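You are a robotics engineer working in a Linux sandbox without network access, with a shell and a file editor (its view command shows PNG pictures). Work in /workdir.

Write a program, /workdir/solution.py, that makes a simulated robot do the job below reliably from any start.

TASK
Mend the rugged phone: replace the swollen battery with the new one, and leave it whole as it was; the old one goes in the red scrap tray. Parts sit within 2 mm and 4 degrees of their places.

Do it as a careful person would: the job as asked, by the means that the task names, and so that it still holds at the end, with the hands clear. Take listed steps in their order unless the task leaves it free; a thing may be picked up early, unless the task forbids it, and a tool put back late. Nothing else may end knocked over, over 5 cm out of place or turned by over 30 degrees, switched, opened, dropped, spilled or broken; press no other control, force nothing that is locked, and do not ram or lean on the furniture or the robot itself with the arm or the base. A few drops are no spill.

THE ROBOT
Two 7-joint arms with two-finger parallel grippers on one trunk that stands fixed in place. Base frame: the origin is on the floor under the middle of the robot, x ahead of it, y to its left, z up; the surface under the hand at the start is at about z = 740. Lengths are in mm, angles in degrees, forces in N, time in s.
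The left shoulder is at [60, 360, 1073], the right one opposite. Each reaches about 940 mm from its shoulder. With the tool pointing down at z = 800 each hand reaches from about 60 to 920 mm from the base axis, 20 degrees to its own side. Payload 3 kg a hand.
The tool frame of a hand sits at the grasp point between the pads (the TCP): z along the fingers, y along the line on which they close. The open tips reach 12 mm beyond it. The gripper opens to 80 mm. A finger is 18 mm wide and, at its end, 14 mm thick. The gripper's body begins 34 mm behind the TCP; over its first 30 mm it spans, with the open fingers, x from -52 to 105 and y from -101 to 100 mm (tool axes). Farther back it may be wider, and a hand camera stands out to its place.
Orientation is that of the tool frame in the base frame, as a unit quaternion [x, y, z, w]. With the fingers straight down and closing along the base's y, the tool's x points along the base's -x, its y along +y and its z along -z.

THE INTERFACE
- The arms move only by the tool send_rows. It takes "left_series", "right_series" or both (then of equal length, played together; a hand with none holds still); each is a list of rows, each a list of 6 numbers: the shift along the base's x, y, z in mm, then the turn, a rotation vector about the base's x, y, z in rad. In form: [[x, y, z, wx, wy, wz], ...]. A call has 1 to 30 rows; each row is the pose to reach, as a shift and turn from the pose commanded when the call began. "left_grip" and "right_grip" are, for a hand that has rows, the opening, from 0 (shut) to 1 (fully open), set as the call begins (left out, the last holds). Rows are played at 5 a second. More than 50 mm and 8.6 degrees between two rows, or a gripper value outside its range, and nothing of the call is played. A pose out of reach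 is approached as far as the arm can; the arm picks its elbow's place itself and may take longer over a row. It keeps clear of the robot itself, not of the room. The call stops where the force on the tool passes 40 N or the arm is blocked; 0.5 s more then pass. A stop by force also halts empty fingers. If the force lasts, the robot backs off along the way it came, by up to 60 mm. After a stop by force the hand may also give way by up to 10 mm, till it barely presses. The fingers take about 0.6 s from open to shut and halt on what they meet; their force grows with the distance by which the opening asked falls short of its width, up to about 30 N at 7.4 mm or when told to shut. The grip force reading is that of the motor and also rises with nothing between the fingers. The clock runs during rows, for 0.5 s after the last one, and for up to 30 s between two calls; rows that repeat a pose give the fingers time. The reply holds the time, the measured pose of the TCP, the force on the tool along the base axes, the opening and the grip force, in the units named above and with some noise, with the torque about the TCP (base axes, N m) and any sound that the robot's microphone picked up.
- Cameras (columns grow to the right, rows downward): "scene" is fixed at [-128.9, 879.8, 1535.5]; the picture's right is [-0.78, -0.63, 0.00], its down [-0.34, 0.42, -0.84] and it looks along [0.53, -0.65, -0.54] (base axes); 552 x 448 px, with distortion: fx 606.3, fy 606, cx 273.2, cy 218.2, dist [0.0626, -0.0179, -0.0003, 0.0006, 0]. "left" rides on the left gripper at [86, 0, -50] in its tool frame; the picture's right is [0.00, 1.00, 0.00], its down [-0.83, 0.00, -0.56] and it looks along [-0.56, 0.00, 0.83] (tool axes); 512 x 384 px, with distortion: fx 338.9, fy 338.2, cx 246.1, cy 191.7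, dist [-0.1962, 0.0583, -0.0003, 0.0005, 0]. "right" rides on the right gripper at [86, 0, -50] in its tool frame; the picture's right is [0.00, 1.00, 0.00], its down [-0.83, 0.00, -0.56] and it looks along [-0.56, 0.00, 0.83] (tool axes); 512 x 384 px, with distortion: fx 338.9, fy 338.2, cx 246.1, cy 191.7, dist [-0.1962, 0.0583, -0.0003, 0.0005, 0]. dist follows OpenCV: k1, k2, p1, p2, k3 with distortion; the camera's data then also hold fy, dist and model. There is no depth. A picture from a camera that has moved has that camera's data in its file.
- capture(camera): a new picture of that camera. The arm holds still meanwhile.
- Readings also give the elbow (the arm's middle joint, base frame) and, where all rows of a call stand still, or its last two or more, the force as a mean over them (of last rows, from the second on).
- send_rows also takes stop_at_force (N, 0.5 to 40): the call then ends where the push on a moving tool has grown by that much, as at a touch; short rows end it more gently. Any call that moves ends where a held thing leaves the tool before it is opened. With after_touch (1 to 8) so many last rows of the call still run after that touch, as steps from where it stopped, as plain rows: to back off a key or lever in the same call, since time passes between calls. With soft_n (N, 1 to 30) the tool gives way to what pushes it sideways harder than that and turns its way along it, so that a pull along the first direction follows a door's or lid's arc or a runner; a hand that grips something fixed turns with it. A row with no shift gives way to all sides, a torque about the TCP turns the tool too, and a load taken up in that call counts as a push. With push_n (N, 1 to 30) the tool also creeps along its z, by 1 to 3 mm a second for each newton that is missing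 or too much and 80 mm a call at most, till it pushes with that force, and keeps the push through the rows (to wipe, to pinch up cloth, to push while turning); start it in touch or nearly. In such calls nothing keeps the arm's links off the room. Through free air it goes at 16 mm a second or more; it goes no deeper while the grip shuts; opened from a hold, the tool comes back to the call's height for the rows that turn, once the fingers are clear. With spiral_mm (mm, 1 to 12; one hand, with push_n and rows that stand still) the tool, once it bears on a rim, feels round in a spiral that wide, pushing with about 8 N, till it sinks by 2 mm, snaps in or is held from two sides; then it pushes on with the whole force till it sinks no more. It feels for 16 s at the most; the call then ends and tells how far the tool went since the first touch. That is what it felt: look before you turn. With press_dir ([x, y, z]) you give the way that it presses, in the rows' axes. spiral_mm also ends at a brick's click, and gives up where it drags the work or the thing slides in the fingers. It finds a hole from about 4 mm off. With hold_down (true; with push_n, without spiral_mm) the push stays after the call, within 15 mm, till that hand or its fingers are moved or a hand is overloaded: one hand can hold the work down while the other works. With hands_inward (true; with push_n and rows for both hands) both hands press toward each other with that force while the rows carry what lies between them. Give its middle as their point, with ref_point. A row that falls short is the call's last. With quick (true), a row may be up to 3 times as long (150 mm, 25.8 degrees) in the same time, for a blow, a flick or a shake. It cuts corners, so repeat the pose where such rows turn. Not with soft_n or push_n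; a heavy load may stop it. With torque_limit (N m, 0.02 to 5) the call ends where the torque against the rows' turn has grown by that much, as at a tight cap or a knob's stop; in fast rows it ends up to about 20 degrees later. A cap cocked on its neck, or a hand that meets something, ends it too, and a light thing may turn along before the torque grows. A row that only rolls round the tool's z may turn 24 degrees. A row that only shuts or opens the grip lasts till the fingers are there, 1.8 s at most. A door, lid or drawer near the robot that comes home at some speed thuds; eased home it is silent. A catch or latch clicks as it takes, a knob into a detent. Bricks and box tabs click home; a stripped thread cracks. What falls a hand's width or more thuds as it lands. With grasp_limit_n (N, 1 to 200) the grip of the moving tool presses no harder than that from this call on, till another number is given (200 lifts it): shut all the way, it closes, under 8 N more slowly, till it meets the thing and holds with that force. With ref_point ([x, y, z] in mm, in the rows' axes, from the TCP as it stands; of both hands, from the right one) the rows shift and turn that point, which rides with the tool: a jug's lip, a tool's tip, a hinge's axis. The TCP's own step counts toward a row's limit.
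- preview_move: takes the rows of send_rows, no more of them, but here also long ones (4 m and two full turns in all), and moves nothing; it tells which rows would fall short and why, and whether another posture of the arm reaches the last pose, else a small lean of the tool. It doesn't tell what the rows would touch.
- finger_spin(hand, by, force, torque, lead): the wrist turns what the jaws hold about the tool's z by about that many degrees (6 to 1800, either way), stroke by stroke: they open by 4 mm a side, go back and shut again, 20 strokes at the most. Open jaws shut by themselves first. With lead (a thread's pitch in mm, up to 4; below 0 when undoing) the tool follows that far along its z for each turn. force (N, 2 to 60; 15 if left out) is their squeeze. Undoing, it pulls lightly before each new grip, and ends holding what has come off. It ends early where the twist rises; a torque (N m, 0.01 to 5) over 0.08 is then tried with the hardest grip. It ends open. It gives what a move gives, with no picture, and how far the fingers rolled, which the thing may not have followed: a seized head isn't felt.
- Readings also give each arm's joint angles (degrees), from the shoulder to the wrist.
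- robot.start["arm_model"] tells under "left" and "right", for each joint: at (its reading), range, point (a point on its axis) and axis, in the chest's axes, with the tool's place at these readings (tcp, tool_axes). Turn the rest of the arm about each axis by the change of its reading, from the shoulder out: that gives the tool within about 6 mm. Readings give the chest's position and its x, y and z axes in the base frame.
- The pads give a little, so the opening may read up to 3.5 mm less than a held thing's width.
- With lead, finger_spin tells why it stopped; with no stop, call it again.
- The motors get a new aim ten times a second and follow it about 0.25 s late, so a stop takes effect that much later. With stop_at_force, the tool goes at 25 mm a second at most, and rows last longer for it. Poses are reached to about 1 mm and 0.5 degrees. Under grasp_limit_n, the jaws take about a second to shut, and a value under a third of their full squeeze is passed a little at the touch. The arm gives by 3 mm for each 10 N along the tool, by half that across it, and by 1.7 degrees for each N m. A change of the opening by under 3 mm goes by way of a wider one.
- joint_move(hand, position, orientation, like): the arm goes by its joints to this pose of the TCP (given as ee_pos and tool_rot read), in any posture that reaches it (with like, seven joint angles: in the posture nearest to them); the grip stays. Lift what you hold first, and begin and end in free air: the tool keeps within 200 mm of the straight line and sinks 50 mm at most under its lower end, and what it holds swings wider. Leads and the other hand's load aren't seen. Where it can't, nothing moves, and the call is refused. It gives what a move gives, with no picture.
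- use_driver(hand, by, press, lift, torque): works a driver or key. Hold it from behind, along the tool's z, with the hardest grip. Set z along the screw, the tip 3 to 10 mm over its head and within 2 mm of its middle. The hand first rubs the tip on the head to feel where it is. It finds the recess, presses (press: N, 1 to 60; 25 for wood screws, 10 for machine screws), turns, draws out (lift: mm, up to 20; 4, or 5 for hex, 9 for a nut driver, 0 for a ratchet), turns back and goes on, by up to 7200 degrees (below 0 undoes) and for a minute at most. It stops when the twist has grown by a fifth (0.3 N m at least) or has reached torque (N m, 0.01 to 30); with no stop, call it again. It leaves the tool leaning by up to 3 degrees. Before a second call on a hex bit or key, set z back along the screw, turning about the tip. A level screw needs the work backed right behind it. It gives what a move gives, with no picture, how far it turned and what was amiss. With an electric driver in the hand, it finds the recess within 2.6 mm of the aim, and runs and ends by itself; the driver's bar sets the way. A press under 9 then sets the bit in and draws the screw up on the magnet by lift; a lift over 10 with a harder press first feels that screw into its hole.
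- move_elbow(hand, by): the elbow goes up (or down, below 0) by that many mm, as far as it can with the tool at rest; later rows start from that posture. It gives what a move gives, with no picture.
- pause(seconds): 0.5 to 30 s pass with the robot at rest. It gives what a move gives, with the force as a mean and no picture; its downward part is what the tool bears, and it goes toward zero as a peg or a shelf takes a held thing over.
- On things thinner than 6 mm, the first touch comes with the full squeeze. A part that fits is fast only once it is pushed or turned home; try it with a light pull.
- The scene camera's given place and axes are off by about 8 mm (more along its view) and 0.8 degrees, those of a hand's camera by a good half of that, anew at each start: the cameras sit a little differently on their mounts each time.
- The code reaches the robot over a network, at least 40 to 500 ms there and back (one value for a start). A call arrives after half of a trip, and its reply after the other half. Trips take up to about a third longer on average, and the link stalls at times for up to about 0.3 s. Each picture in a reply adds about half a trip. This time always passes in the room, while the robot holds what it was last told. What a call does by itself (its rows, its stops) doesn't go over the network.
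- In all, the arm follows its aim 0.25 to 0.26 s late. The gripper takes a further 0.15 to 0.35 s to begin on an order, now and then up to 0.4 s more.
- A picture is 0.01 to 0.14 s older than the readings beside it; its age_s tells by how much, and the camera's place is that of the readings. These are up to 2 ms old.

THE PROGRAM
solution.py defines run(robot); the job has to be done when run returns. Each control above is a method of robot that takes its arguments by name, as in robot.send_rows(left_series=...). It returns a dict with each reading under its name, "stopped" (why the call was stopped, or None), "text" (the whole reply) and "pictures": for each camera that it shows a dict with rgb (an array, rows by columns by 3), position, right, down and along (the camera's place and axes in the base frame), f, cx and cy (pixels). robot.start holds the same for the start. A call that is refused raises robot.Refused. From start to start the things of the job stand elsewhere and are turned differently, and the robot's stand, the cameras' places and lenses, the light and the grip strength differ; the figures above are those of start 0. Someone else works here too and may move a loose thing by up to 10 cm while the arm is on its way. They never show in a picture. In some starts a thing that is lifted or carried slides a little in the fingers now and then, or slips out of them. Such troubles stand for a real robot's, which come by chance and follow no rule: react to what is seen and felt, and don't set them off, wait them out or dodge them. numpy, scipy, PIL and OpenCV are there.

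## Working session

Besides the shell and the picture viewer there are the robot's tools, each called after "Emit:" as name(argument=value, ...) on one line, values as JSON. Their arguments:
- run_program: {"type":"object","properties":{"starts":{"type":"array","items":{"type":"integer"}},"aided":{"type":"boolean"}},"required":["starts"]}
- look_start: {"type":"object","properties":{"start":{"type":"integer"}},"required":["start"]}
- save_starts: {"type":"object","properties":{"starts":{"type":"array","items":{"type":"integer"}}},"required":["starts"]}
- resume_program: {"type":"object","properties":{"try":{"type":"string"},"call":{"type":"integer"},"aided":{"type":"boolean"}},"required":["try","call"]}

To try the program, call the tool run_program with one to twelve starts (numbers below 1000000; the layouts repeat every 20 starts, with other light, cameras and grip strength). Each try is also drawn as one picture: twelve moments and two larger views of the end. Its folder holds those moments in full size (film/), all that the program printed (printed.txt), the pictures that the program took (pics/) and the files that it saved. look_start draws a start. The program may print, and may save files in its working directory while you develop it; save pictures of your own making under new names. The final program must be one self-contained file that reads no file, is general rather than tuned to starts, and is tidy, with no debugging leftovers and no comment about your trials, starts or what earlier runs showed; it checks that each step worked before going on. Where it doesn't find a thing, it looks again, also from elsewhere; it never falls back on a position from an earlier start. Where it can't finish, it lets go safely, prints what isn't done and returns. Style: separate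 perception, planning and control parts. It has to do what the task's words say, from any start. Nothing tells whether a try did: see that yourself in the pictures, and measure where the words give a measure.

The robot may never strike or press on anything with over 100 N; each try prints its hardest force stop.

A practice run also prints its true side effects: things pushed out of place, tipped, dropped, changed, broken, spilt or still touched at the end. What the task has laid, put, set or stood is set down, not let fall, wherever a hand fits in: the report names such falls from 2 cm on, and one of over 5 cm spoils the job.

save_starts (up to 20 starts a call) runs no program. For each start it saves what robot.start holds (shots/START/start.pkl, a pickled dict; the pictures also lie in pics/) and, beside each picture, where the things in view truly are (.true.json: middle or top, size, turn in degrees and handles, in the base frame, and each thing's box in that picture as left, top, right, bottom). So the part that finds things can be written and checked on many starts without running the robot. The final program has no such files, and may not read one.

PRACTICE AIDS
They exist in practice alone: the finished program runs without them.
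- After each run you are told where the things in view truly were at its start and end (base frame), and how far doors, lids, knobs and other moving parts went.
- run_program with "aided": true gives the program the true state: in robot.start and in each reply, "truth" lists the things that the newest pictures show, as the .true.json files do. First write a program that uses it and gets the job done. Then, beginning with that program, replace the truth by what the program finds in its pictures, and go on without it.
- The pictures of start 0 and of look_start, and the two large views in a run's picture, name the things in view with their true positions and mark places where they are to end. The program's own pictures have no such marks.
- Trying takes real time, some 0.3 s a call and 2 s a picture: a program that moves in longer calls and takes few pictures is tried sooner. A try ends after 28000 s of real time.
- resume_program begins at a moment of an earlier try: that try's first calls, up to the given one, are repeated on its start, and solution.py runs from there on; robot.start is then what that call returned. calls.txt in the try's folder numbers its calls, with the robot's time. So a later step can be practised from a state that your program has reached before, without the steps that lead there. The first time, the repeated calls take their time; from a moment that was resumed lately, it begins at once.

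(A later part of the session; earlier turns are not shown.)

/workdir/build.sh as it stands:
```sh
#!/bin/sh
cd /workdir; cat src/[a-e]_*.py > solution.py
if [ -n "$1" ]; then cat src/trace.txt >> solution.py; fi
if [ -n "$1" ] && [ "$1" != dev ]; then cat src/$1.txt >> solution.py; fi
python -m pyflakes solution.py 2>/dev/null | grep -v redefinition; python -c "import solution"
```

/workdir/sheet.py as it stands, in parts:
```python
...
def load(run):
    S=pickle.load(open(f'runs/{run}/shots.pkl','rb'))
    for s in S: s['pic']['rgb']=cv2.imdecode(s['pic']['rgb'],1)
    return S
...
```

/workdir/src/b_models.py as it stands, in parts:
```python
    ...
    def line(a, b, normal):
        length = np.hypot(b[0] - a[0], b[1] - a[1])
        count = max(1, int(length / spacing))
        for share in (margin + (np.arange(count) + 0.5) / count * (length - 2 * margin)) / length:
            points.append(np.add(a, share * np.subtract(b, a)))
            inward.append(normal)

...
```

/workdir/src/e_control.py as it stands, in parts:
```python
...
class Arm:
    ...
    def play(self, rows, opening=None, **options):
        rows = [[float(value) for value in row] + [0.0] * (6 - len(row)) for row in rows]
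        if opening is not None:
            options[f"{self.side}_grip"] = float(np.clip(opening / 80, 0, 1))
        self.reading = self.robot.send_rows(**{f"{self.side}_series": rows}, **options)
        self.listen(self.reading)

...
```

Emit:
resume_program(try="041_start1001", call=92, aided=true)

```text
start 1001: the program ran to its end; ended at 172 s after 0 calls; force stops 0; side effects: wj battery old is still touched; picture: runs/043_start1001/film.png
truly, at the start (base frame, mm): new battery middle [403.0, 45.0, 762.0], turned -90.0 degrees; phone back cover middle [467.0, -75.0, 771.0], turned -90.0 degrees; scrap red top [401.0, -210.0, 753.0], turned -90.0 degrees; rugged phone leaflet middle [773.0, -88.0, 873.0], turned -97.0 degrees; red scrap tray middle [401.0, -210.0, 760.0], turned -90.0 degrees; rugged phone middle [483.0, -75.0, 766.0], turned -90.0 degrees; phone repair board middle [473.0, -75.0, 750.0], turned -90.0 degrees
truly, at the end (base frame, mm): new battery middle [403.0, 45.0, 762.0], turned -90.0 degrees; inner seal lid middle [518.0, 15.0, 755.0], turned -90.0 degrees; phone back cover middle [537.0, -175.0, 756.0], turned -90.0 degrees; swollen battery middle [447.0, -126.0, 797.0], turned -91.0 degrees; scrap red top [401.0, -210.0, 753.0], turned -90.0 degrees; rugged phone middle [483.0, -75.0, 766.0], turned -90.0 degrees; phone repair board middle [473.0, -75.0, 750.0], turned -90.0 degrees; red scrap tray middle [401.0, -210.0, 760.0], turned -90.0 degrees; rugged phone leaflet middle [773.0, -88.0, 873.0], turned -97.0 degrees; red staff t-shirt middle [402.0, 431.0, 782.0]
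time_s: 171.7
left_ee_pos: [549.5, 359.6, 1129.8]
left_tool_rot: [0.002, 1.0, 0.003, 0.002]
left_force: [0.5, -0.1, 0.7]
left_torque: [-0.01, -0.01, 0.02]
left_grip_width: 80.2
left_grasp_force: 0.1
left_joint angles: [0.7, -12.3, -0.5, 123.6, -0.4, 68.5, 0.1]
left_elbow: [72.4, 362.7, 1400.8]
right_ee_pos: [447.0, -123.9, 806.0]
right_tool_rot: [-0.703, 0.711, 0.001, -0.005]
right_force: [0.6, -0.7, -0.2]
right_torque: [0.01, 0.02, -0.03]
right_grip_width: 57.4
right_grasp_force: 30.0
right_joint angles: [-2.4, 19.5, 29.3, 144.1, -26.9, 21.5, -38.5]
right_elbow: [235.7, -324.1, 1345.8]
right joints allow a turn about the tool's z of: [220.0, -200.0]
chest position: [0.0, -0.1, 1072.9]
chest axes: [[1.0, 0.0, 0.0], [0.0, 1.0, 0.0], [0.0, 0.0, 1.0]]
```

```bash
cd /workdir && python - <<'EOF'
import cv2, numpy as np
n=[103,105,107,110,117,120,127,129,131]
ims=[cv2.imread(f'runs/041_start1001/pics/{i:03d}_right.png') for i in n]
for i,im in zip(n,ims): cv2.putText(im,str(i),(4,14),0,0.5,(0,255,255),1)
cv2.imwrite('my/s1.png',np.vstack([np.hstack(ims[k:k+3]) for k in (0,3,6)]))
EOF
grep -l "" runs/0*/log.txt | wc -l; grep -h -i -B2 -A1 "40 N\|passed 40\|force stop" runs/0[23]*/log.txt | head -40 | cut -c1-300
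```

```text
119
   examine back cover [570.3 -47.5 748.7] yaw 0.4 tilt 0.0 q=0.94
   grip back cover [-8.0 0.0 15.7] head 0 open 63 lean 0 tool 0 clear -1.4
575.8 fit/pick  d=[6.7 -5.3 -68.7] -> [562.4 -46.4 789.8] [0.9 0.3 0.3] F[-0.9 0.4 1.8] w=62.8 c=1 ['stops so far: 1, the hardest at 40 N', 'stopped in row 3 (left hand): the force on the tool passed its limit a']
PRINT Trying again: the hand met something on its way.
577.4 put_down_safely  d=[0.0 0.0 69.9] -> [561.5 -43.9 859.3] [0.8 0.3 0.3] F[-0.9 -0.2 -0.6] w=62.8 c=1 ['stops so far: 1, the hardest at 40 N']
579.6 survey  d=[-80.9 67.1 239.7] -> [478.3 18.5 1099.1] [-0.2 19.9 -0.0] F[-0.8 -0.4 1.0] w=79.8 c=1 ['stops so far: 1, the hardest at 40 N']
580.6 survey  d=[2.3 4.7 -0.1] -> [481.7 24.6 1098.8] [-0.1 20.0 -0.0] F[0.9 0.3 -0.7] w=79.8 c=1 ['stops so far: 1, the hardest at 40 N']
   PIC 110 survey c=1
   survey scrap tray [452.6 -109.0 748.7] yaw 0.3 tilt 0.0; back cover [570.3 -47.5 748.7] yaw 0.4 tilt 0.0; swollen battery [450.8 -103.6 766.7] yaw -7.2 tilt 24.6
STEP ('scrap', 'swollen battery')
593.1 scrap/inspect  d=[-34.1 -133.7 -225.1] -> [451.3 -107.7 875.4] [0.2 0.2 0.3] F[0.3 -0.1 0.2] w=79.8 c=1 ['stops so far: 1, the hardest at 40 N']
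   PIC 111 scrap/inspect c=1
   examine scrap tray [452.5 -109.2 748.7] yaw 0.0 tilt 0.0 q=0.93
594.6 scrap/pick/inspect  d=[-5.5 4.7 -18.7] -> [445.4 -102.0 857.9] [0.1 -0.5 -7.3] F[0.0 0.3 0.5] w=79.8 c=1 ['stops so far: 1, the hardest at 40 N']
   PIC 112 scrap/pick/inspect c=1
   examine swollen battery [452.6 -108.5 752.7] yaw 0.8 tilt 0.0 q=0.87
   grip swollen battery [0.0 0.0 14.7] head 0 open 50 lean 0 tool 0 clear 2.5
596.8 scrap/pick  d=[7.2 -6.5 -72.0] -> [449.3 -106.9 787.1] [-0.2 0.2 1.0] F[-0.3 0.4 0.5] w=50.2 c=1 ['stops so far: 1, the hardest at 40 N']
   PIC 113 scrap/pick c=1
   examine swollen battery [452.9 -108.4 752.7] yaw 0.7 tilt 0.0 q=0.88
599.1 scrap/pick/reach_down {'stop_at_force': 4} d=[2.5 -1.0 -16.7] -> [452.7 -109.9 766.7] [-0.0 -0.1 0.6] F[0.3 0.6 -0.6] w=50.2 c=1 ['stops so far: 1, the hardest at 40 N']
601.2 scrap/pick  d=[0.0 0.0 0.0] -> [452.6 -109.9 767.0] [-0.0 -0.1 0.6] F[-0.0 -0.1 0.2] w=35.4 c=1 ['stops so far: 1, the hardest at 40 N']
603.0 scrap/pick/lift  d=[0.0 0.0 34.0] -> [453.7 -110.5 799.7] [0.0 0.0 0.6] F[-0.6 -0.3 -0.4] w=35.4 c=1 ['stops so far: 1, the hardest at 40 N']
   PIC 114 scrap/pick/lift c=1
   hold swollen battery change [-0.4 0.8 0.4 0.0 -0.0 0.3] part [453.6 -109.4 785.6] yaw 0.8 tilt 0.1 q=0.89
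604.2 scrap/carry {'stop_at_force': 4} d=[-1.1 0.9 0.9] -> [453.3 -109.5 800.6] [-0.0 -0.1 0.1] F[0.9 0.3 0.0] w=35.4 c=1 ['stops so far: 1, the hardest at 40 N']
   PIC 115 scrap/carry c=1
   hold swollen battery change [-0.0 -0.0 0.0 0.0 0.0 0.0] part [453.3 -108.8 786.7] yaw 0.3 tilt 0.1 q=0.86
607.4 scrap/lower {'stop_at_force': 2} d=[0.0 0.0 -39.0] -> [452.6 -111.5 766.8] [-0.0 -0.1 0.1] F[1.0 -0.5 -0.5] w=35.4 c=1 ['stops so far: 1, the hardest at 40 N', 'stopped in row 10 (left hand): the force on the tool changed by as muc']
609.2 scrap/release  d=[0.0 0.0 1.0] -> [452.1 -110.6 767.9] [-0.0 -0.1 0.1] F[-0.1 0.3 0.1] w=44.5 c=1 ['stops so far: 1, the hardest at 40 N']
610.5 scrap/release  d=[-0.0 -0.0 25.0] -> [452.5 -109.8 791.8] [-0.0 -0.1 0.1] F[0.0 0.0 -0.5] w=44.5 c=1 ['stops so far: 1, the hardest at 40 N']
611.7 scrap/inspect  d=[0.0 0.0 36.9] -> [453.3 -110.1 828.7] [-0.0 -0.1 0.1] F[-0.1 -0.5 0.2] w=44.5 c=1 ['stops so far: 1, the hardest at 40 N']
612.6 scrap/inspect  d=[-5.8 -0.6 14.2] -> [448.4 -112.0 843.1] [-0.0 -0.1 0.1] F[0.9 0.6 0.0] w=79.7 c=1 ['stops so far: 1, the hardest at 40 N']
   PIC 116 scrap/inspect c=1
   examine swollen battery [452.3 -111.0 752.7] yaw 0.2 tilt 0.0 q=0.86
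STEP ('fit', 'back cover')
615.0 fit/inspect  d=[69.3 137.8 10.6] -> [518.1 25.6 854.9] [0.0 0.0 0.1] F[-0.4 -0.1 0.2] w=79.7 c=1 ['stops so far: 1, the hardest at 40 N']
   PIC 117 fit/inspect c=1
   examine phone [517.8 25.7 763.7] yaw -0.2 tilt 0.0 q=1.00
616.7 fit/pick/inspect  d=[47.2 -73.1 -16.2] -> [564.1 -45.6 837.8] [0.1 -0.0 0.1] F[0.7 -0.2 0.2] w=79.7 c=1 ['stops so far: 1, the hardest at 40 N']
```

View /workdir/my/s1.png

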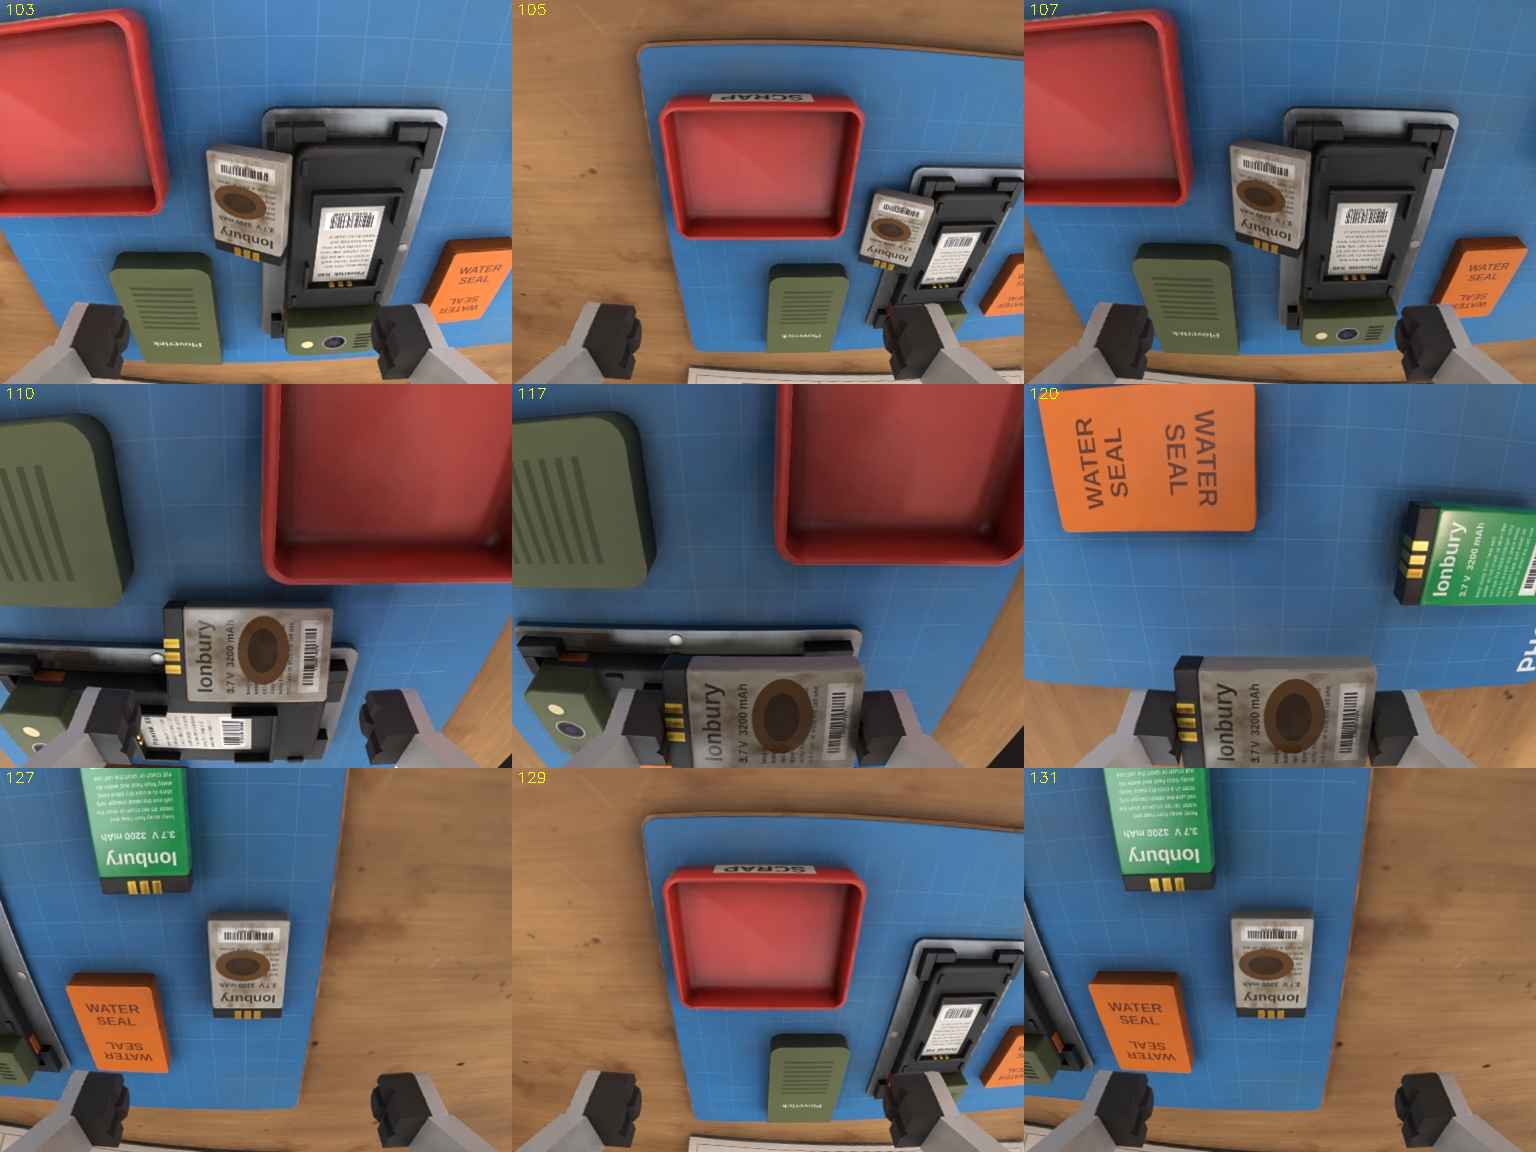

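```bash
cd /workdir && cat > solution.py <<'EOF'
def run(robot):
    print([line for line in robot.start["text"].splitlines() if line.startswith(("time", "right_ee", "right_f", "right_gr", "stop", "heard"))])
EOF
sed -n 125,210p runs/041_start1001/calls.txt | tr '\n' ';' | sed 's/send_rows/R/g;s/capture/C/g'; grep -h -B6 "stops so far: 1.*passed its limit" runs/0[0-4]*/log.txt | cut -c1-250 | tail -80
```

```text
125 252.5 s C;126 254.5 s R;127 254.9 s C;128 257.0 s R;129 258.1 s R;130 260.4 s R;131 262.2 s R;132 262.5 s C;133 269.2 s R;134 269.5 s C;135 271.4 s R;136 271.7 s C;137 273.6 s R;138 274.8 s R;139 276.8 s R;140 279.4 s R;141 281.0 s R;142 283.1 s R;143 284.5 s R;144 285.9 s R;145 287.7 s R;146 288.1 s C;147 289.9 s R;148 290.3 s C;149 292.2 s R;150 292.5 s C;151 294.2 s R;152 294.5 s C;153 296.7 s R;154 297.8 s R;155 300.0 s R;156 302.1 s R;157 302.4 s C;158 307.7 s R;159 308.2 s C;160 310.0 s R;161 310.4 s C;162 312.2 s R;163 313.7 s R;164 315.5 s R;165 318.1 s R;166 320.8 s R;167 322.4 s R;168 324.1 s R;169 325.5 s R;170 326.8 s R;171 328.0 s R;172 328.3 s C;173 329.9 s R;174 330.2 s C;175 332.3 s R;176 332.7 s C;177 334.8 s R;178 335.1 s C;179 337.5 s R;180 338.6 s R;181 340.8 s R;182 342.9 s R;183 343.2 s C;184 349.3 s R;185 349.7 s C;186 351.8 s R;187 352.1 s C;188 353.9 s R;189 355.2 s R;190 357.1 s R;191 359.7 s R;192 361.3 s R;193 363.4 s R;194 364.8 s R;195 366.1 s R;196 367.9 s R;197 368.3 s C;198 370.9 s R;199 371.2 s C;200 373.1 s R;201 373.5 s C;202 375.5 s R;203 375.8 s C;204 377.6 s R;205 378.7 s R;206 381.7 s joint_move;   hold seal lid change [-0.0 -0.0 -0.0 0.0 0.1 0.0] part [466.6 -23.1 766.4] yaw 0.2 tilt 0.3 q=0.93
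173.4 fit/insert {'push_n': 8, 'spiral_mm': 3} d=[0.0 0.0 0.0] -> [467.2 -23.8 776.6] [0.0 0.5 0.1] F[0.4 -2.8 5.4] w=45.4 c=1 ['the right tool went since the first touch: [-0.2, -0.7, -0.7]', 'heard: snap', 'stopped in row 6 (right hand): it sank an
   PIC 39 fit/insert c=1
   hold seal lid change [0.2 0.0 -0.0 0.0 -0.4 0.1] part [466.7 -23.6 763.3] yaw 0.2 tilt 1.5 q=0.84
176.3 fit/press_home {'push_n': 16, 'soft_n': 1} d=[0.0 0.0 0.0] -> [467.3 -23.9 776.5] [-0.1 0.5 0.1] F[-1.1 -1.0 15.0] w=45.4 c=1 
177.7 fit/press_home {'push_n': 2, 'soft_n': 1} d=[0.0 0.0 0.0] -> [467.1 -24.2 776.5] [-0.2 0.5 0.1] F[0.8 1.0 4.2] w=45.4 c=1 
178.7 fit/release  d=[0.0 0.0 0.0] -> [467.1 -24.4 776.2] [-0.1 0.5 0.1] F[-0.6 -0.4 5.4] w=51.2 c=1 ['stops so far: 1, the hardest at 40 N', 'stopped in row 1 (right hand): the force on the tool passed its limit ']
--
   PIC 108 fit/inspect c=1
   examine phone [517.7 25.8 763.7] yaw -0.2 tilt 0.0 q=1.00
573.2 fit/pick/inspect  d=[40.1 -69.4 1.3] -> [555.6 -42.2 855.6] [0.0 -0.2 -1.1] F[0.1 0.1 -0.3] w=79.8 c=1 
   PIC 109 fit/pick/inspect c=1
   examine back cover [570.3 -47.5 748.7] yaw 0.4 tilt 0.0 q=0.94
   grip back cover [-8.0 0.0 15.7] head 0 open 63 lean 0 tool 0 clear -1.4
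575.8 fit/pick  d=[6.7 -5.3 -68.7] -> [562.4 -46.4 789.8] [0.9 0.3 0.3] F[-0.9 0.4 1.8] w=62.8 c=1 ['stops so far: 1, the hardest at 40 N', 'stopped in row 3 (left hand): the force on the tool passed its limit a']
```

Emit:
resume_program(try="041_start1001", call=146, aided=true)

```text
start 1001: the program ran to its end; ended at 281 s after 0 calls; force stops 0; side effects: none; picture: runs/044_start1001/film.png
truly, at the start (base frame, mm): new battery middle [403.0, 45.0, 762.0], turned -90.0 degrees; phone back cover middle [467.0, -75.0, 771.0], turned -90.0 degrees; scrap red top [401.0, -210.0, 753.0], turned -90.0 degrees; rugged phone leaflet middle [773.0, -88.0, 873.0], turned -97.0 degrees; red scrap tray middle [401.0, -210.0, 760.0], turned -90.0 degrees; rugged phone middle [483.0, -75.0, 766.0], turned -90.0 degrees; phone repair board middle [473.0, -75.0, 750.0], turned -90.0 degrees
truly, at the end (base frame, mm): new battery middle [466.0, -74.0, 769.0], turned -90.0 degrees; inner seal lid middle [518.0, 15.0, 755.0], turned -90.0 degrees; phone back cover middle [537.0, -175.0, 756.0], turned -90.0 degrees; swollen battery middle [401.0, -210.0, 758.0], turned -90.0 degrees; scrap red top [401.0, -210.0, 753.0], turned -90.0 degrees; rugged phone middle [483.0, -75.0, 766.0], turned -90.0 degrees; phone repair board middle [473.0, -75.0, 750.0], turned -90.0 degrees; red scrap tray middle [401.0, -210.0, 760.0], turned -90.0 degrees; rugged phone leaflet middle [773.0, -88.0, 873.0], turned -97.0 degrees; red staff t-shirt middle [402.0, 431.0, 782.0]
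[]
```

Emit:
resume_program(try="041_start1001", call=170, aided=true)

```text
start 1001: the program ran to its end; ended at 320 s after 0 calls; force stops 0; side effects: none; picture: runs/045_start1001/film.png
truly, at the start (base frame, mm): new battery middle [403.0, 45.0, 762.0], turned -90.0 degrees; phone back cover middle [467.0, -75.0, 771.0], turned -90.0 degrees; scrap red top [401.0, -210.0, 753.0], turned -90.0 degrees; rugged phone leaflet middle [773.0, -88.0, 873.0], turned -97.0 degrees; red scrap tray middle [401.0, -210.0, 760.0], turned -90.0 degrees; rugged phone middle [483.0, -75.0, 766.0], turned -90.0 degrees; phone repair board middle [473.0, -75.0, 750.0], turned -90.0 degrees
truly, at the end (base frame, mm): inner seal lid middle [467.0, -74.0, 771.0], turned -90.0 degrees; phone back cover middle [537.0, -175.0, 756.0], turned -90.0 degrees; swollen battery middle [401.0, -210.0, 758.0], turned -90.0 degrees; scrap red top [401.0, -210.0, 753.0], turned -90.0 degrees; rugged phone middle [483.0, -75.0, 766.0], turned -90.0 degrees; phone repair board middle [473.0, -75.0, 750.0], turned -90.0 degrees; red scrap tray middle [401.0, -210.0, 760.0], turned -90.0 degrees; rugged phone leaflet middle [773.0, -88.0, 873.0], turned -97.0 degrees; red staff t-shirt middle [402.0, 431.0, 782.0]
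['time_s: 319.5', 'right_ee_pos: [463.8, -75.6, 827.8]', 'right_force: [0.7, -0.7, 0.2]', 'right_grip_width: 54.5', 'right_grasp_force: 0.0']
```

Emit:
resume_program(try="041_start1001", call=205, aided=true)

```text
start 1001: the program ran to its end; ended at 372 s after 0 calls; force stops 0; side effects: none; picture: runs/046_start1001/film.png
truly, at the start (base frame, mm): new battery middle [403.0, 45.0, 762.0], turned -90.0 degrees; phone back cover middle [467.0, -75.0, 771.0], turned -90.0 degrees; scrap red top [401.0, -210.0, 753.0], turned -90.0 degrees; rugged phone leaflet middle [773.0, -88.0, 873.0], turned -97.0 degrees; red scrap tray middle [401.0, -210.0, 760.0], turned -90.0 degrees; rugged phone middle [483.0, -75.0, 766.0], turned -90.0 degrees; phone repair board middle [473.0, -75.0, 750.0], turned -90.0 degrees
truly, at the end (base frame, mm): phone back cover middle [467.0, -75.0, 771.0], turned -90.0 degrees; swollen battery middle [401.0, -210.0, 758.0], turned -90.0 degrees; scrap red top [401.0, -210.0, 753.0], turned -90.0 degrees; rugged phone middle [483.0, -75.0, 766.0], turned -90.0 degrees; phone repair board middle [473.0, -75.0, 750.0], turned -90.0 degrees; red scrap tray middle [401.0, -210.0, 760.0], turned -90.0 degrees; rugged phone leaflet middle [773.0, -88.0, 873.0], turned -97.0 degrees; red staff t-shirt middle [402.0, 431.0, 782.0]
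['time_s: 371.7', 'right_ee_pos: [464.6, -75.4, 938.8]', 'right_force: [0.6, -0.8, 0.1]', 'right_grip_width: 80.1', 'right_grasp_force: 0.0']
```

```bash
cd /workdir && cp clean_041.py solution.py; grep -h -A3 "push_n': 24" runs/0[2-4]*/log.txt | grep -v "^   " | cut -c1-200 | tail -48; echo; grep -h -A1 "press_home {'push_n': 2," runs/03[0-9]*/log.txt | grep -v "^--" | cut -c1-150 | tail -40
```

```text
393.0 fit/press_home {'push_n': 24, 'soft_n': 1} d=[0.0 0.0 0.0] -> [518.0 -24.0 776.2] [0.0 -0.1 -0.7] F[-0.4 -0.8 22.8] w=45.2 c=0 
394.4 fit/press_home {'push_n': 2, 'soft_n': 1} d=[0.0 0.0 0.0] -> [516.3 -25.6 776.2] [0.0 0.0 -0.7] F[1.6 1.9 5.4] w=45.2 c=0 
396.6 fit/release  d=[0.0 0.0 1.0] -> [516.3 -25.7 776.3] [-0.0 0.1 -0.7] F[-0.6 -0.1 0.6] w=54.3 c=1 ['heard: snap']
397.8 fit/release  d=[0.0 -0.0 25.0] -> [515.9 -26.1 800.5] [-0.0 0.1 -0.8] F[-0.7 0.0 0.3] w=54.3 c=1 

213.4 fit/press_home {'push_n': 2, 'soft_n': 1} d=[0.0 0.0 0.0] -> [468.1 25.6 779.0] [0.3 0.2 1.1] F[1.2 -2.1 5.0] w=45.4 c=1 
215.8 fit/release  d=[0.0 0.0 1.0] -> [467.4 26.9 778.8] [0.3 0.2 1.1] F[0.3 0.2 -0.2] w=54.6 c=1 
254.0 fit/press_home {'push_n': 2, 'soft_n': 1} d=[0.0 0.0 0.0] -> [466.3 25.6 779.3] [0.1 0.5 0.8] F[1.6 -0.5 4.1] w=57.2 c=2 
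256.4 fit/release  d=[0.0 0.0 1.0] -> [466.2 25.5 778.5] [0.1 0.5 0.7] F[0.2 0.1 0.2] w=66.2 c=2 
188.9 fit/press_home {'push_n': 2, 'soft_n': 1} d=[0.0 0.0 0.0] -> [466.0 75.3 778.2] [-0.2 0.6 -1.6] F[0.8 1.1 1.7] w=35.0 c=0 
190.7 fit/release  d=[0.0 0.0 1.0] -> [465.5 74.5 778.1] [-0.2 0.6 -2.1] F[-0.3 0.2 0.2] w=44.3 c=0 
223.7 fit/press_home {'push_n': 2, 'soft_n': 1} d=[0.0 0.0 0.0] -> [464.2 75.4 777.9] [-0.5 0.3 -0.5] F[1.5 -2.2 4.0] w=45.3 c=1 
225.6 fit/release  d=[0.0 0.0 1.0] -> [463.3 76.0 777.6] [-0.5 0.3 -0.5] F[0.0 -0.4 0.4] w=54.3 c=1 
259.2 fit/press_home {'push_n': 2, 'soft_n': 1} d=[0.0 0.0 0.0] -> [464.6 75.5 782.8] [0.1 0.0 -0.2] F[2.3 -1.2 4.3] w=57.0 c=2 
261.5 fit/release  d=[0.0 0.0 1.0] -> [464.8 75.5 781.8] [0.3 0.3 -0.2] F[0.1 0.0 0.1] w=65.8 c=2 
194.3 fit/press_home {'push_n': 2, 'soft_n': 1} d=[0.0 0.0 0.0] -> [468.4 26.8 779.2] [-0.5 0.7 -1.6] F[0.2 -1.4 2.2] w=35.1 c=0 
196.2 fit/release  d=[0.0 0.0 1.0] -> [468.2 26.9 778.9] [-0.5 0.6 -2.1] F[-0.2 0.6 -0.1] w=44.2 c=0 
228.4 fit/press_home {'push_n': 2, 'soft_n': 1} d=[0.0 0.0 0.0] -> [467.2 26.9 777.5] [0.5 0.2 -0.5] F[1.0 -0.7 3.9] w=45.2 c=0 ['heard: pop']
230.3 fit/release  d=[0.0 0.0 1.0] -> [466.9 27.0 777.4] [0.5 0.2 -0.5] F[0.1 0.3 0.2] w=54.3 c=1 ['heard: snap']
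264.0 fit/press_home {'push_n': 2, 'soft_n': 1} d=[0.0 0.0 0.0] -> [468.2 26.9 779.4] [-0.2 -0.0 -0.5] F[1.8 -1.5 4.1] w=57.2 c=2 
265.9 fit/release  d=[0.0 0.0 1.0] -> [466.9 27.3 778.6] [-0.2 -0.0 -0.5] F[0.2 0.2 -0.1] w=65.8 c=2 
152.5 fit/press_home {'push_n': 2, 'soft_n': 1} d=[0.0 0.0 0.0] -> [467.4 77.1 778.0] [-0.1 0.2 -0.2] F[0.0 -0.2 2.6] w=34.9 c=0 
154.1 fit/release  d=[0.0 0.0 1.0] -> [467.4 77.1 777.9] [-0.1 0.2 -0.2] F[-0.0 0.1 -0.3] w=44.0 c=0 
184.1 fit/press_home {'push_n': 2, 'soft_n': 1} d=[0.0 0.0 0.0] -> [466.2 77.0 777.3] [0.2 0.0 -1.1] F[1.2 -1.0 5.0] w=45.0 c=1 
186.1 fit/release  d=[0.0 0.0 1.0] -> [465.7 76.0 776.6] [0.2 0.0 -1.1] F[-0.1 -0.1 0.6] w=54.2 c=1 
217.5 fit/press_home {'push_n': 2, 'soft_n': 1} d=[0.0 0.0 0.0] -> [467.1 76.9 778.6] [-0.2 -0.3 -0.5] F[2.4 -2.1 3.6] w=57.2 c=2 
219.3 fit/release  d=[0.0 0.0 1.0] -> [466.2 77.3 777.8] [0.1 0.1 -0.3] F[0.1 -0.3 0.0] w=66.2 c=2 
205.0 fit/press_home {'push_n': 2, 'soft_n': 1} d=[0.0 0.0 0.0] -> [467.2 -75.0 778.2] [-0.0 -0.2 1.3] F[-0.6 0.3 2.8] w=35.5 c=0 
207.0 fit/release  d=[0.0 0.0 1.0] -> [466.6 -75.0 778.2] [-0.0 -0.2 1.3] F[-0.2 -0.1 0.1] w=44.6 c=0 
264.0 fit/press_home {'push_n': 2, 'soft_n': 1} d=[0.0 0.0 0.0] -> [466.9 -75.3 777.7] [-0.1 0.2 0.3] F[2.0 1.6 4.2] w=45.6 c=1 
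266.2 fit/release  d=[0.0 0.0 1.0] -> [466.7 -75.6 777.4] [-0.1 0.2 0.3] F[0.1 0.1 0.1] w=53.3 c=1 
307.7 fit/press_home {'push_n': 2, 'soft_n': 1} d=[0.0 0.0 0.0] -> [465.8 -75.3 779.2] [-0.2 0.3 0.9] F[1.1 1.3 4.6] w=57.0 c=2 
310.4 fit/release  d=[0.0 0.0 1.0] -> [465.8 -76.3 778.7] [0.0 0.7 0.8] F[-0.2 -0.0 0.1] w=66.2 c=2 
201.4 fit/press_home {'push_n': 2, 'soft_n': 1} d=[0.0 0.0 0.0] -> [517.7 126.3 777.8] [0.1 0.5 -0.2] F[0.8 -0.9 2.1] w=35.2 c=0 
203.5 fit/release  d=[0.0 0.0 1.0] -> [517.8 126.3 778.9] [0.1 0.5 -0.2] F[0.2 -0.1 -0.2] w=44.4 c=0 
235.7 fit/press_home {'push_n': 2, 'soft_n': 1} d=[0.0 0.0 0.0] -> [517.9 125.7 777.8] [-0.5 0.2 -0.3] F[0.7 -0.9 4.8] w=45.5 c=1 
238.1 fit/release  d=[0.0 0.0 1.0] -> [518.1 125.8 776.9] [-0.3 0.3 -0.3] F[0.2 0.1 -0.1] w=54.6 c=1 
271.0 fit/press_home {'push_n': 2, 'soft_n': 1} d=[0.0 0.0 0.0] -> [517.2 125.6 779.5] [0.0 0.0 -0.6] F[1.8 -1.3 4.3] w=57.4 c=2 
272.7 fit/release  d=[0.0 0.0 1.0] -> [515.6 125.7 779.6] [0.3 0.3 -0.6] F[-0.2 -0.0 0.3] w=66.4 c=2 
167.2 fit/press_home {'push_n': 2, 'soft_n': 1} d=[0.0 0.0 0.0] -> [516.0 -25.4 777.2] [0.1 0.1 0.0] F[0.1 -0.0 2.1] w=35.2 c=0 
169.2 fit/release  d=[0.0 0.0 1.0] -> [515.3 -26.0 778.2] [0.1 0.1 0.0] F[0.1 0.2 0.1] w=44.4 c=0 
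202.5 fit/press_home {'push_n': 2, 'soft_n': 1} d=[0.0 0.0 0.0] -> [516.2 -25.5 777.2] [-0.3 -0.1 0.3] F[1.8 2.0 4.3] w=45.3 c=1 
204.5 fit/release  d=[0.0 0.0 1.0] -> [515.2 -26.0 776.5] [-0.3 0.1 0.3] F[0.1 -0.3 0.3] w=54.5 c=1 
238.8 fit/press_home {'push_n': 2, 'soft_n': 1} d=[0.0 0.0 0.0] -> [517.0 -25.5 778.5] [0.3 -0.2 -0.2] F[1.9 1.9 4.3] w=57.2 c=2 
240.7 fit/release  d=[0.0 0.0 1.0] -> [516.5 -26.2 777.6] [-0.1 0.2 -0.2] F[-0.2 0.3 0.3] w=66.4 c=2 
```

```bash
cd /workdir && ./build.sh && md5sum solution.py clean_041.py
```

```text
767349c58dc599e74e4d137db792417d  solution.py
767349c58dc599e74e4d137db792417d  clean_041.py
```

Emit:
run_program(starts=[1012,1013,1014,1015,1016,1017,1018,1019,1020,1021,1022,1023])

```text
start 1012: the program ran to its end; ended at 296 s after 171 calls; force stops 0; side effects: none; picture: runs/047_start1012/film.png
truly, at the start (base frame, mm): new battery middle [403.0, 245.0, 762.0], turned -90.0 degrees; phone back cover middle [467.0, 125.0, 771.0], turned -90.0 degrees; scrap red top [401.0, -10.0, 753.0], turned -90.0 degrees; red scrap tray middle [401.0, -10.0, 760.0], turned -90.0 degrees; red staff t-shirt middle [402.0, 631.0, 782.0]; rugged phone middle [483.0, 125.0, 766.0], turned -90.0 degrees; rugged phone leaflet middle [773.0, 280.0, 873.0], turned -86.0 degrees; phone repair board middle [473.0, 125.0, 750.0], turned -90.0 degrees
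truly, at the end (base frame, mm): phone back cover middle [466.0, 126.0, 771.0], turned -90.0 degrees; swollen battery middle [401.0, -9.0, 758.0], turned -90.0 degrees; scrap red top [400.0, -9.0, 753.0], turned -90.0 degrees; red staff t-shirt middle [402.0, 631.0, 782.0]
The phone is mended and closed; the swollen battery lies in the scrap tray.

start 1013: the program ran to its end; ended at 260 s after 170 calls; force stops 0; side effects: none; picture: runs/047_start1013/film.png
truly, at the start (base frame, mm): new battery middle [453.0, 195.0, 762.0], turned -90.0 degrees; phone back cover middle [517.0, 75.0, 771.0], turned -90.0 degrees; scrap red top [451.0, -60.0, 753.0], turned -90.0 degrees; red scrap tray middle [451.0, -60.0, 760.0], turned -90.0 degrees; rugged phone middle [533.0, 75.0, 766.0], turned -90.0 degrees; phone repair board middle [523.0, 75.0, 750.0], turned -90.0 degrees; red staff t-shirt middle [452.0, 581.0, 782.0]; rugged phone leaflet middle [824.0, 175.0, 873.0], turned -77.0 degrees
truly, at the end (base frame, mm): phone back cover middle [517.0, 76.0, 771.0], turned -90.0 degrees; swollen battery middle [452.0, -60.0, 758.0], turned -90.0 degrees; red staff t-shirt middle [452.0, 581.0, 782.0]
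The phone is mended and closed; the swollen battery lies in the scrap tray.

start 1014: the program ran to its end; ended at 248 s after 169 calls; force stops 0; side effects: none; picture: runs/047_start1014/film.png
truly, at the start (base frame, mm): new battery middle [453.0, 95.0, 762.0], turned -90.0 degrees; phone back cover middle [517.0, -25.0, 771.0], turned -90.0 degrees; scrap red top [528.0, -120.0, 753.0], turned -171.0 degrees; red scrap tray middle [528.0, -120.0, 760.0], turned -171.0 degrees; rugged phone leaflet middle [840.0, 62.0, 873.0], turned -81.0 degrees; rugged phone middle [533.0, -25.0, 766.0], turned -90.0 degrees; phone repair board middle [523.0, -25.0, 750.0], turned -90.0 degrees
truly, at the end (base frame, mm): phone back cover middle [517.0, -26.0, 771.0], turned -90.0 degrees; swollen battery middle [528.0, -120.0, 758.0], turned 9.0 degrees; scrap red top [528.0, -120.0, 753.0], turned -171.0 degrees; red staff t-shirt middle [452.0, 481.0, 782.0]
The phone is mended and closed; the swollen battery lies in the scrap tray.

start 1015: the program ran to its end; ended at 283 s after 169 calls; force stops 0; side effects: none; picture: runs/047_start1015/film.png
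truly, at the start (base frame, mm): new battery middle [403.0, 145.0, 762.0], turned -90.0 degrees; phone back cover middle [467.0, 25.0, 771.0], turned -90.0 degrees; scrap red top [401.0, -110.0, 753.0], turned -90.0 degrees; red scrap tray middle [401.0, -110.0, 760.0], turned -90.0 degrees; rugged phone leaflet middle [794.0, -32.0, 873.0], turned -88.0 degrees; rugged phone middle [483.0, 25.0, 766.0], turned -90.0 degrees; phone repair board middle [473.0, 25.0, 750.0], turned -90.0 degrees; red staff t-shirt middle [402.0, 531.0, 782.0]
truly, at the end (base frame, mm): phone back cover middle [467.0, 26.0, 771.0], turned -90.0 degrees; swollen battery middle [402.0, -110.0, 758.0], turned -89.0 degrees; scrap red top [401.0, -109.0, 753.0], turned -90.0 degrees; red staff t-shirt middle [402.0, 531.0, 782.0]
The phone is mended and closed; the swollen battery lies in the scrap tray.

start 1016: the program ran to its end; ended at 246 s after 172 calls; force stops 0; side effects: none; picture: runs/047_start1016/film.png
truly, at the start (base frame, mm): new battery middle [453.0, 245.0, 762.0], turned -90.0 degrees; phone back cover middle [517.0, 125.0, 771.0], turned -90.0 degrees; scrap red top [451.0, -10.0, 753.0], turned -90.0 degrees; red staff t-shirt middle [452.0, 631.0, 782.0]; rugged phone leaflet middle [825.0, 89.0, 873.0], turned -88.0 degrees; red scrap tray middle [451.0, -10.0, 760.0], turned -90.0 degrees; rugged phone middle [533.0, 125.0, 766.0], turned -90.0 degrees; phone repair board middle [523.0, 125.0, 750.0], turned -90.0 degrees
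truly, at the end (base frame, mm): phone back cover middle [517.0, 126.0, 771.0], turned -90.0 degrees; swollen battery middle [452.0, -10.0, 758.0], turned -90.0 degrees; scrap red top [451.0, -10.0, 753.0], turned -90.0 degrees; red staff t-shirt middle [452.0, 631.0, 782.0]
The phone is mended and closed; the swollen battery lies in the scrap tray.

start 1017: the program ran to its end; ended at 267 s after 169 calls; force stops 0; side effects: none; picture: runs/047_start1017/film.png
truly, at the start (base frame, mm): new battery middle [403.0, 145.0, 762.0], turned -90.0 degrees; phone back cover middle [467.0, 25.0, 771.0], turned -90.0 degrees; scrap red top [401.0, -110.0, 753.0], turned -90.0 degrees; red scrap tray middle [401.0, -110.0, 760.0], turned -90.0 degrees; rugged phone leaflet middle [748.0, 141.0, 873.0], turned -93.0 degrees; rugged phone middle [483.0, 25.0, 766.0], turned -90.0 degrees; phone repair board middle [473.0, 25.0, 750.0], turned -90.0 degrees; red staff t-shirt middle [402.0, 531.0, 782.0]
truly, at the end (base frame, mm): phone back cover middle [467.0, 26.0, 771.0], turned -90.0 degrees; swollen battery middle [402.0, -108.0, 758.0], turned -90.0 degrees; scrap red top [401.0, -109.0, 753.0], turned -90.0 degrees; red staff t-shirt middle [402.0, 531.0, 782.0]
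The phone is mended and closed; the swollen battery lies in the scrap tray.

start 1018: the program ran to its end; ended at 264 s after 171 calls; force stops 0; side effects: none; picture: runs/047_start1018/film.png
truly, at the start (base frame, mm): new battery middle [403.0, 195.0, 762.0], turned -90.0 degrees; phone back cover middle [467.0, 75.0, 771.0], turned -90.0 degrees; scrap red top [401.0, -60.0, 753.0], turned -90.0 degrees; red scrap tray middle [401.0, -60.0, 760.0], turned -90.0 degrees; rugged phone middle [483.0, 75.0, 766.0], turned -90.0 degrees; phone repair board middle [473.0, 75.0, 750.0], turned -90.0 degrees; red staff t-shirt middle [402.0, 581.0, 782.0]; rugged phone leaflet middle [772.0, 192.0, 873.0], turned -91.0 degrees
truly, at the end (base frame, mm): phone back cover middle [467.0, 75.0, 771.0], turned -90.0 degrees; swollen battery middle [402.0, -60.0, 758.0], turned -90.0 degrees; scrap red top [401.0, -60.0, 753.0], turned -90.0 degrees; red staff t-shirt middle [402.0, 581.0, 782.0]
The phone is mended and closed; the swollen battery lies in the scrap tray.

start 1019: the program ran to its end; ended at 227 s after 166 calls; force stops 0; side effects: none; picture: runs/047_start1019/film.png
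truly, at the start (base frame, mm): new battery middle [403.0, 145.0, 762.0], turned -90.0 degrees; phone back cover middle [467.0, 25.0, 771.0], turned -90.0 degrees; scrap red top [401.0, -110.0, 753.0], turned -90.0 degrees; red scrap tray middle [401.0, -110.0, 760.0], turned -90.0 degrees; rugged phone middle [483.0, 25.0, 766.0], turned -90.0 degrees; phone repair board middle [473.0, 25.0, 750.0], turned -90.0 degrees; rugged phone leaflet middle [778.0, 49.0, 873.0], turned -98.0 degrees
truly, at the end (base frame, mm): phone back cover middle [466.0, 25.0, 771.0], turned -90.0 degrees; swollen battery middle [401.0, -110.0, 758.0], turned -90.0 degrees; scrap red top [401.0, -110.0, 753.0], turned -90.0 degrees
The phone is mended and closed; the swollen battery lies in the scrap tray.

start 1020: the program ran to its end; ended at 281 s after 169 calls; force stops 0; side effects: none; picture: runs/047_start1020/film.png
truly, at the start (base frame, mm): new battery middle [403.0, 195.0, 762.0], turned -90.0 degrees; phone back cover middle [467.0, 75.0, 771.0], turned -90.0 degrees; scrap red top [401.0, -60.0, 753.0], turned -90.0 degrees; red scrap tray middle [401.0, -60.0, 760.0], turned -90.0 degrees; rugged phone middle [483.0, 75.0, 766.0], turned -90.0 degrees; red staff t-shirt middle [402.0, 581.0, 782.0]; phone repair board middle [473.0, 75.0, 750.0], turned -90.0 degrees; rugged phone leaflet middle [794.0, 96.0, 873.0], turned -97.0 degrees
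truly, at the end (base frame, mm): phone back cover middle [467.0, 76.0, 771.0], turned -90.0 degrees; swollen battery middle [401.0, -60.0, 758.0], turned -91.0 degrees; scrap red top [401.0, -60.0, 753.0], turned -90.0 degrees; red staff t-shirt middle [402.0, 581.0, 782.0]
The phone is mended and closed; the swollen battery lies in the scrap tray.

start 1021: the program ran to its end; ended at 231 s after 166 calls; force stops 0; side effects: none; picture: runs/047_start1021/film.png
truly, at the start (base frame, mm): new battery middle [403.0, 45.0, 762.0], turned -90.0 degrees; phone back cover middle [467.0, -75.0, 771.0], turned -90.0 degrees; scrap red top [401.0, -210.0, 753.0], turned -90.0 degrees; rugged phone leaflet middle [773.0, -88.0, 873.0], turned -97.0 degrees; red scrap tray middle [401.0, -210.0, 760.0], turned -90.0 degrees; rugged phone middle [483.0, -75.0, 766.0], turned -90.0 degrees; phone repair board middle [473.0, -75.0, 750.0], turned -90.0 degrees
truly, at the end (base frame, mm): phone back cover middle [467.0, -75.0, 771.0], turned -89.0 degrees; swollen battery middle [401.0, -209.0, 758.0], turned -90.0 degrees; scrap red top [401.0, -210.0, 753.0], turned -90.0 degrees; red staff t-shirt middle [402.0, 431.0, 782.0]
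The phone is mended and closed; the swollen battery lies in the scrap tray.

start 1022: the program ran to its end; ended at 306 s after 166 calls; force stops 0; side effects: none; picture: runs/047_start1022/film.png
truly, at the start (base frame, mm): new battery middle [453.0, 245.0, 762.0], turned -90.0 degrees; phone back cover middle [517.0, 125.0, 771.0], turned -90.0 degrees; scrap red top [451.0, -10.0, 753.0], turned -90.0 degrees; red staff t-shirt middle [452.0, 631.0, 782.0]; red scrap tray middle [451.0, -10.0, 760.0], turned -90.0 degrees; rugged phone leaflet middle [796.0, 225.0, 873.0], turned -90.0 degrees; rugged phone middle [533.0, 125.0, 766.0], turned -90.0 degrees; phone repair board middle [523.0, 125.0, 750.0], turned -90.0 degrees
truly, at the end (base frame, mm): phone back cover middle [517.0, 126.0, 771.0], turned -90.0 degrees; swollen battery middle [452.0, -9.0, 758.0], turned -90.0 degrees; red staff t-shirt middle [452.0, 631.0, 782.0]
The phone is mended and closed; the swollen battery lies in the scrap tray.

start 1023: the program ran to its end; ended at 277 s after 165 calls; force stops 0; side effects: none; picture: runs/047_start1023/film.png
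truly, at the start (base frame, mm): new battery middle [453.0, 95.0, 762.0], turned -90.0 degrees; phone back cover middle [517.0, -25.0, 771.0], turned -90.0 degrees; scrap red top [451.0, -160.0, 753.0], turned -90.0 degrees; red scrap tray middle [451.0, -160.0, 760.0], turned -90.0 degrees; rugged phone leaflet middle [796.0, 75.0, 873.0], turned -87.0 degrees; rugged phone middle [533.0, -25.0, 766.0], turned -90.0 degrees; phone repair board middle [523.0, -25.0, 750.0], turned -90.0 degrees; red staff t-shirt middle [452.0, 481.0, 782.0]
truly, at the end (base frame, mm): phone back cover middle [517.0, -26.0, 771.0], turned -90.0 degrees; swollen battery middle [453.0, -160.0, 758.0], turned -90.0 degrees; scrap red top [451.0, -160.0, 753.0], turned -90.0 degrees; red staff t-shirt middle [452.0, 481.0, 782.0]
The phone is mended and closed; the swollen battery lies in the scrap tray.
```

```bash
cd /workdir && cat > layers.py <<'EOF'
import sys, glob, json, cv2, numpy as np
rows=[]
for run in sorted(sum((glob.glob(f'runs/{b}_start*') for b in sys.argv[1:]),[])):
    pics=[p for p in sorted(glob.glob(run+'/pics/*.png')) if not p.split('/')[-1].startswith('000')]
    pos=[np.array(json.load(open(p[:-4]+'.json'))['position']) for p in pics]
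    over=[p for p,q in zip(pics,pos) if np.linalg.norm(q-pos[-1])<9]
    ims=[cv2.imread(p) for p in over]
    def share(im,lo,hi):
        h=cv2.cvtColor(im[120:260,206:286],cv2.COLOR_BGR2HSV); return ((h[...,0]>lo)&(h[...,0]<hi)&(h[...,1]>110)).mean()
    green=[im for im in ims if share(im,60,88)>0.25]; orange=[im for im in ims if share(im,4,17)>0.4]
    cut=lambda im: cv2.resize(im[50:370,160:340],(96,170),interpolation=cv2.INTER_AREA)
    tray=cv2.resize(cv2.imread(pics[-3])[50:370,160:340],(96,170),interpolation=cv2.INTER_AREA)
    row=np.hstack([cut(green[-1]),cut(orange[-1]),cut(ims[-1]),tray])
    cv2.putText(row,run[-4:],(2,12),0,0.45,(0,255,255),1); rows.append(np.pad(row,((2,2),(4,4),(0,0))))
cv2.imwrite('my/s2.png',np.vstack([np.hstack(rows[k:k+4]) for k in range(0,len(rows),4)]))
EOF
python layers.py 041 047
```

```text
(no output)
```

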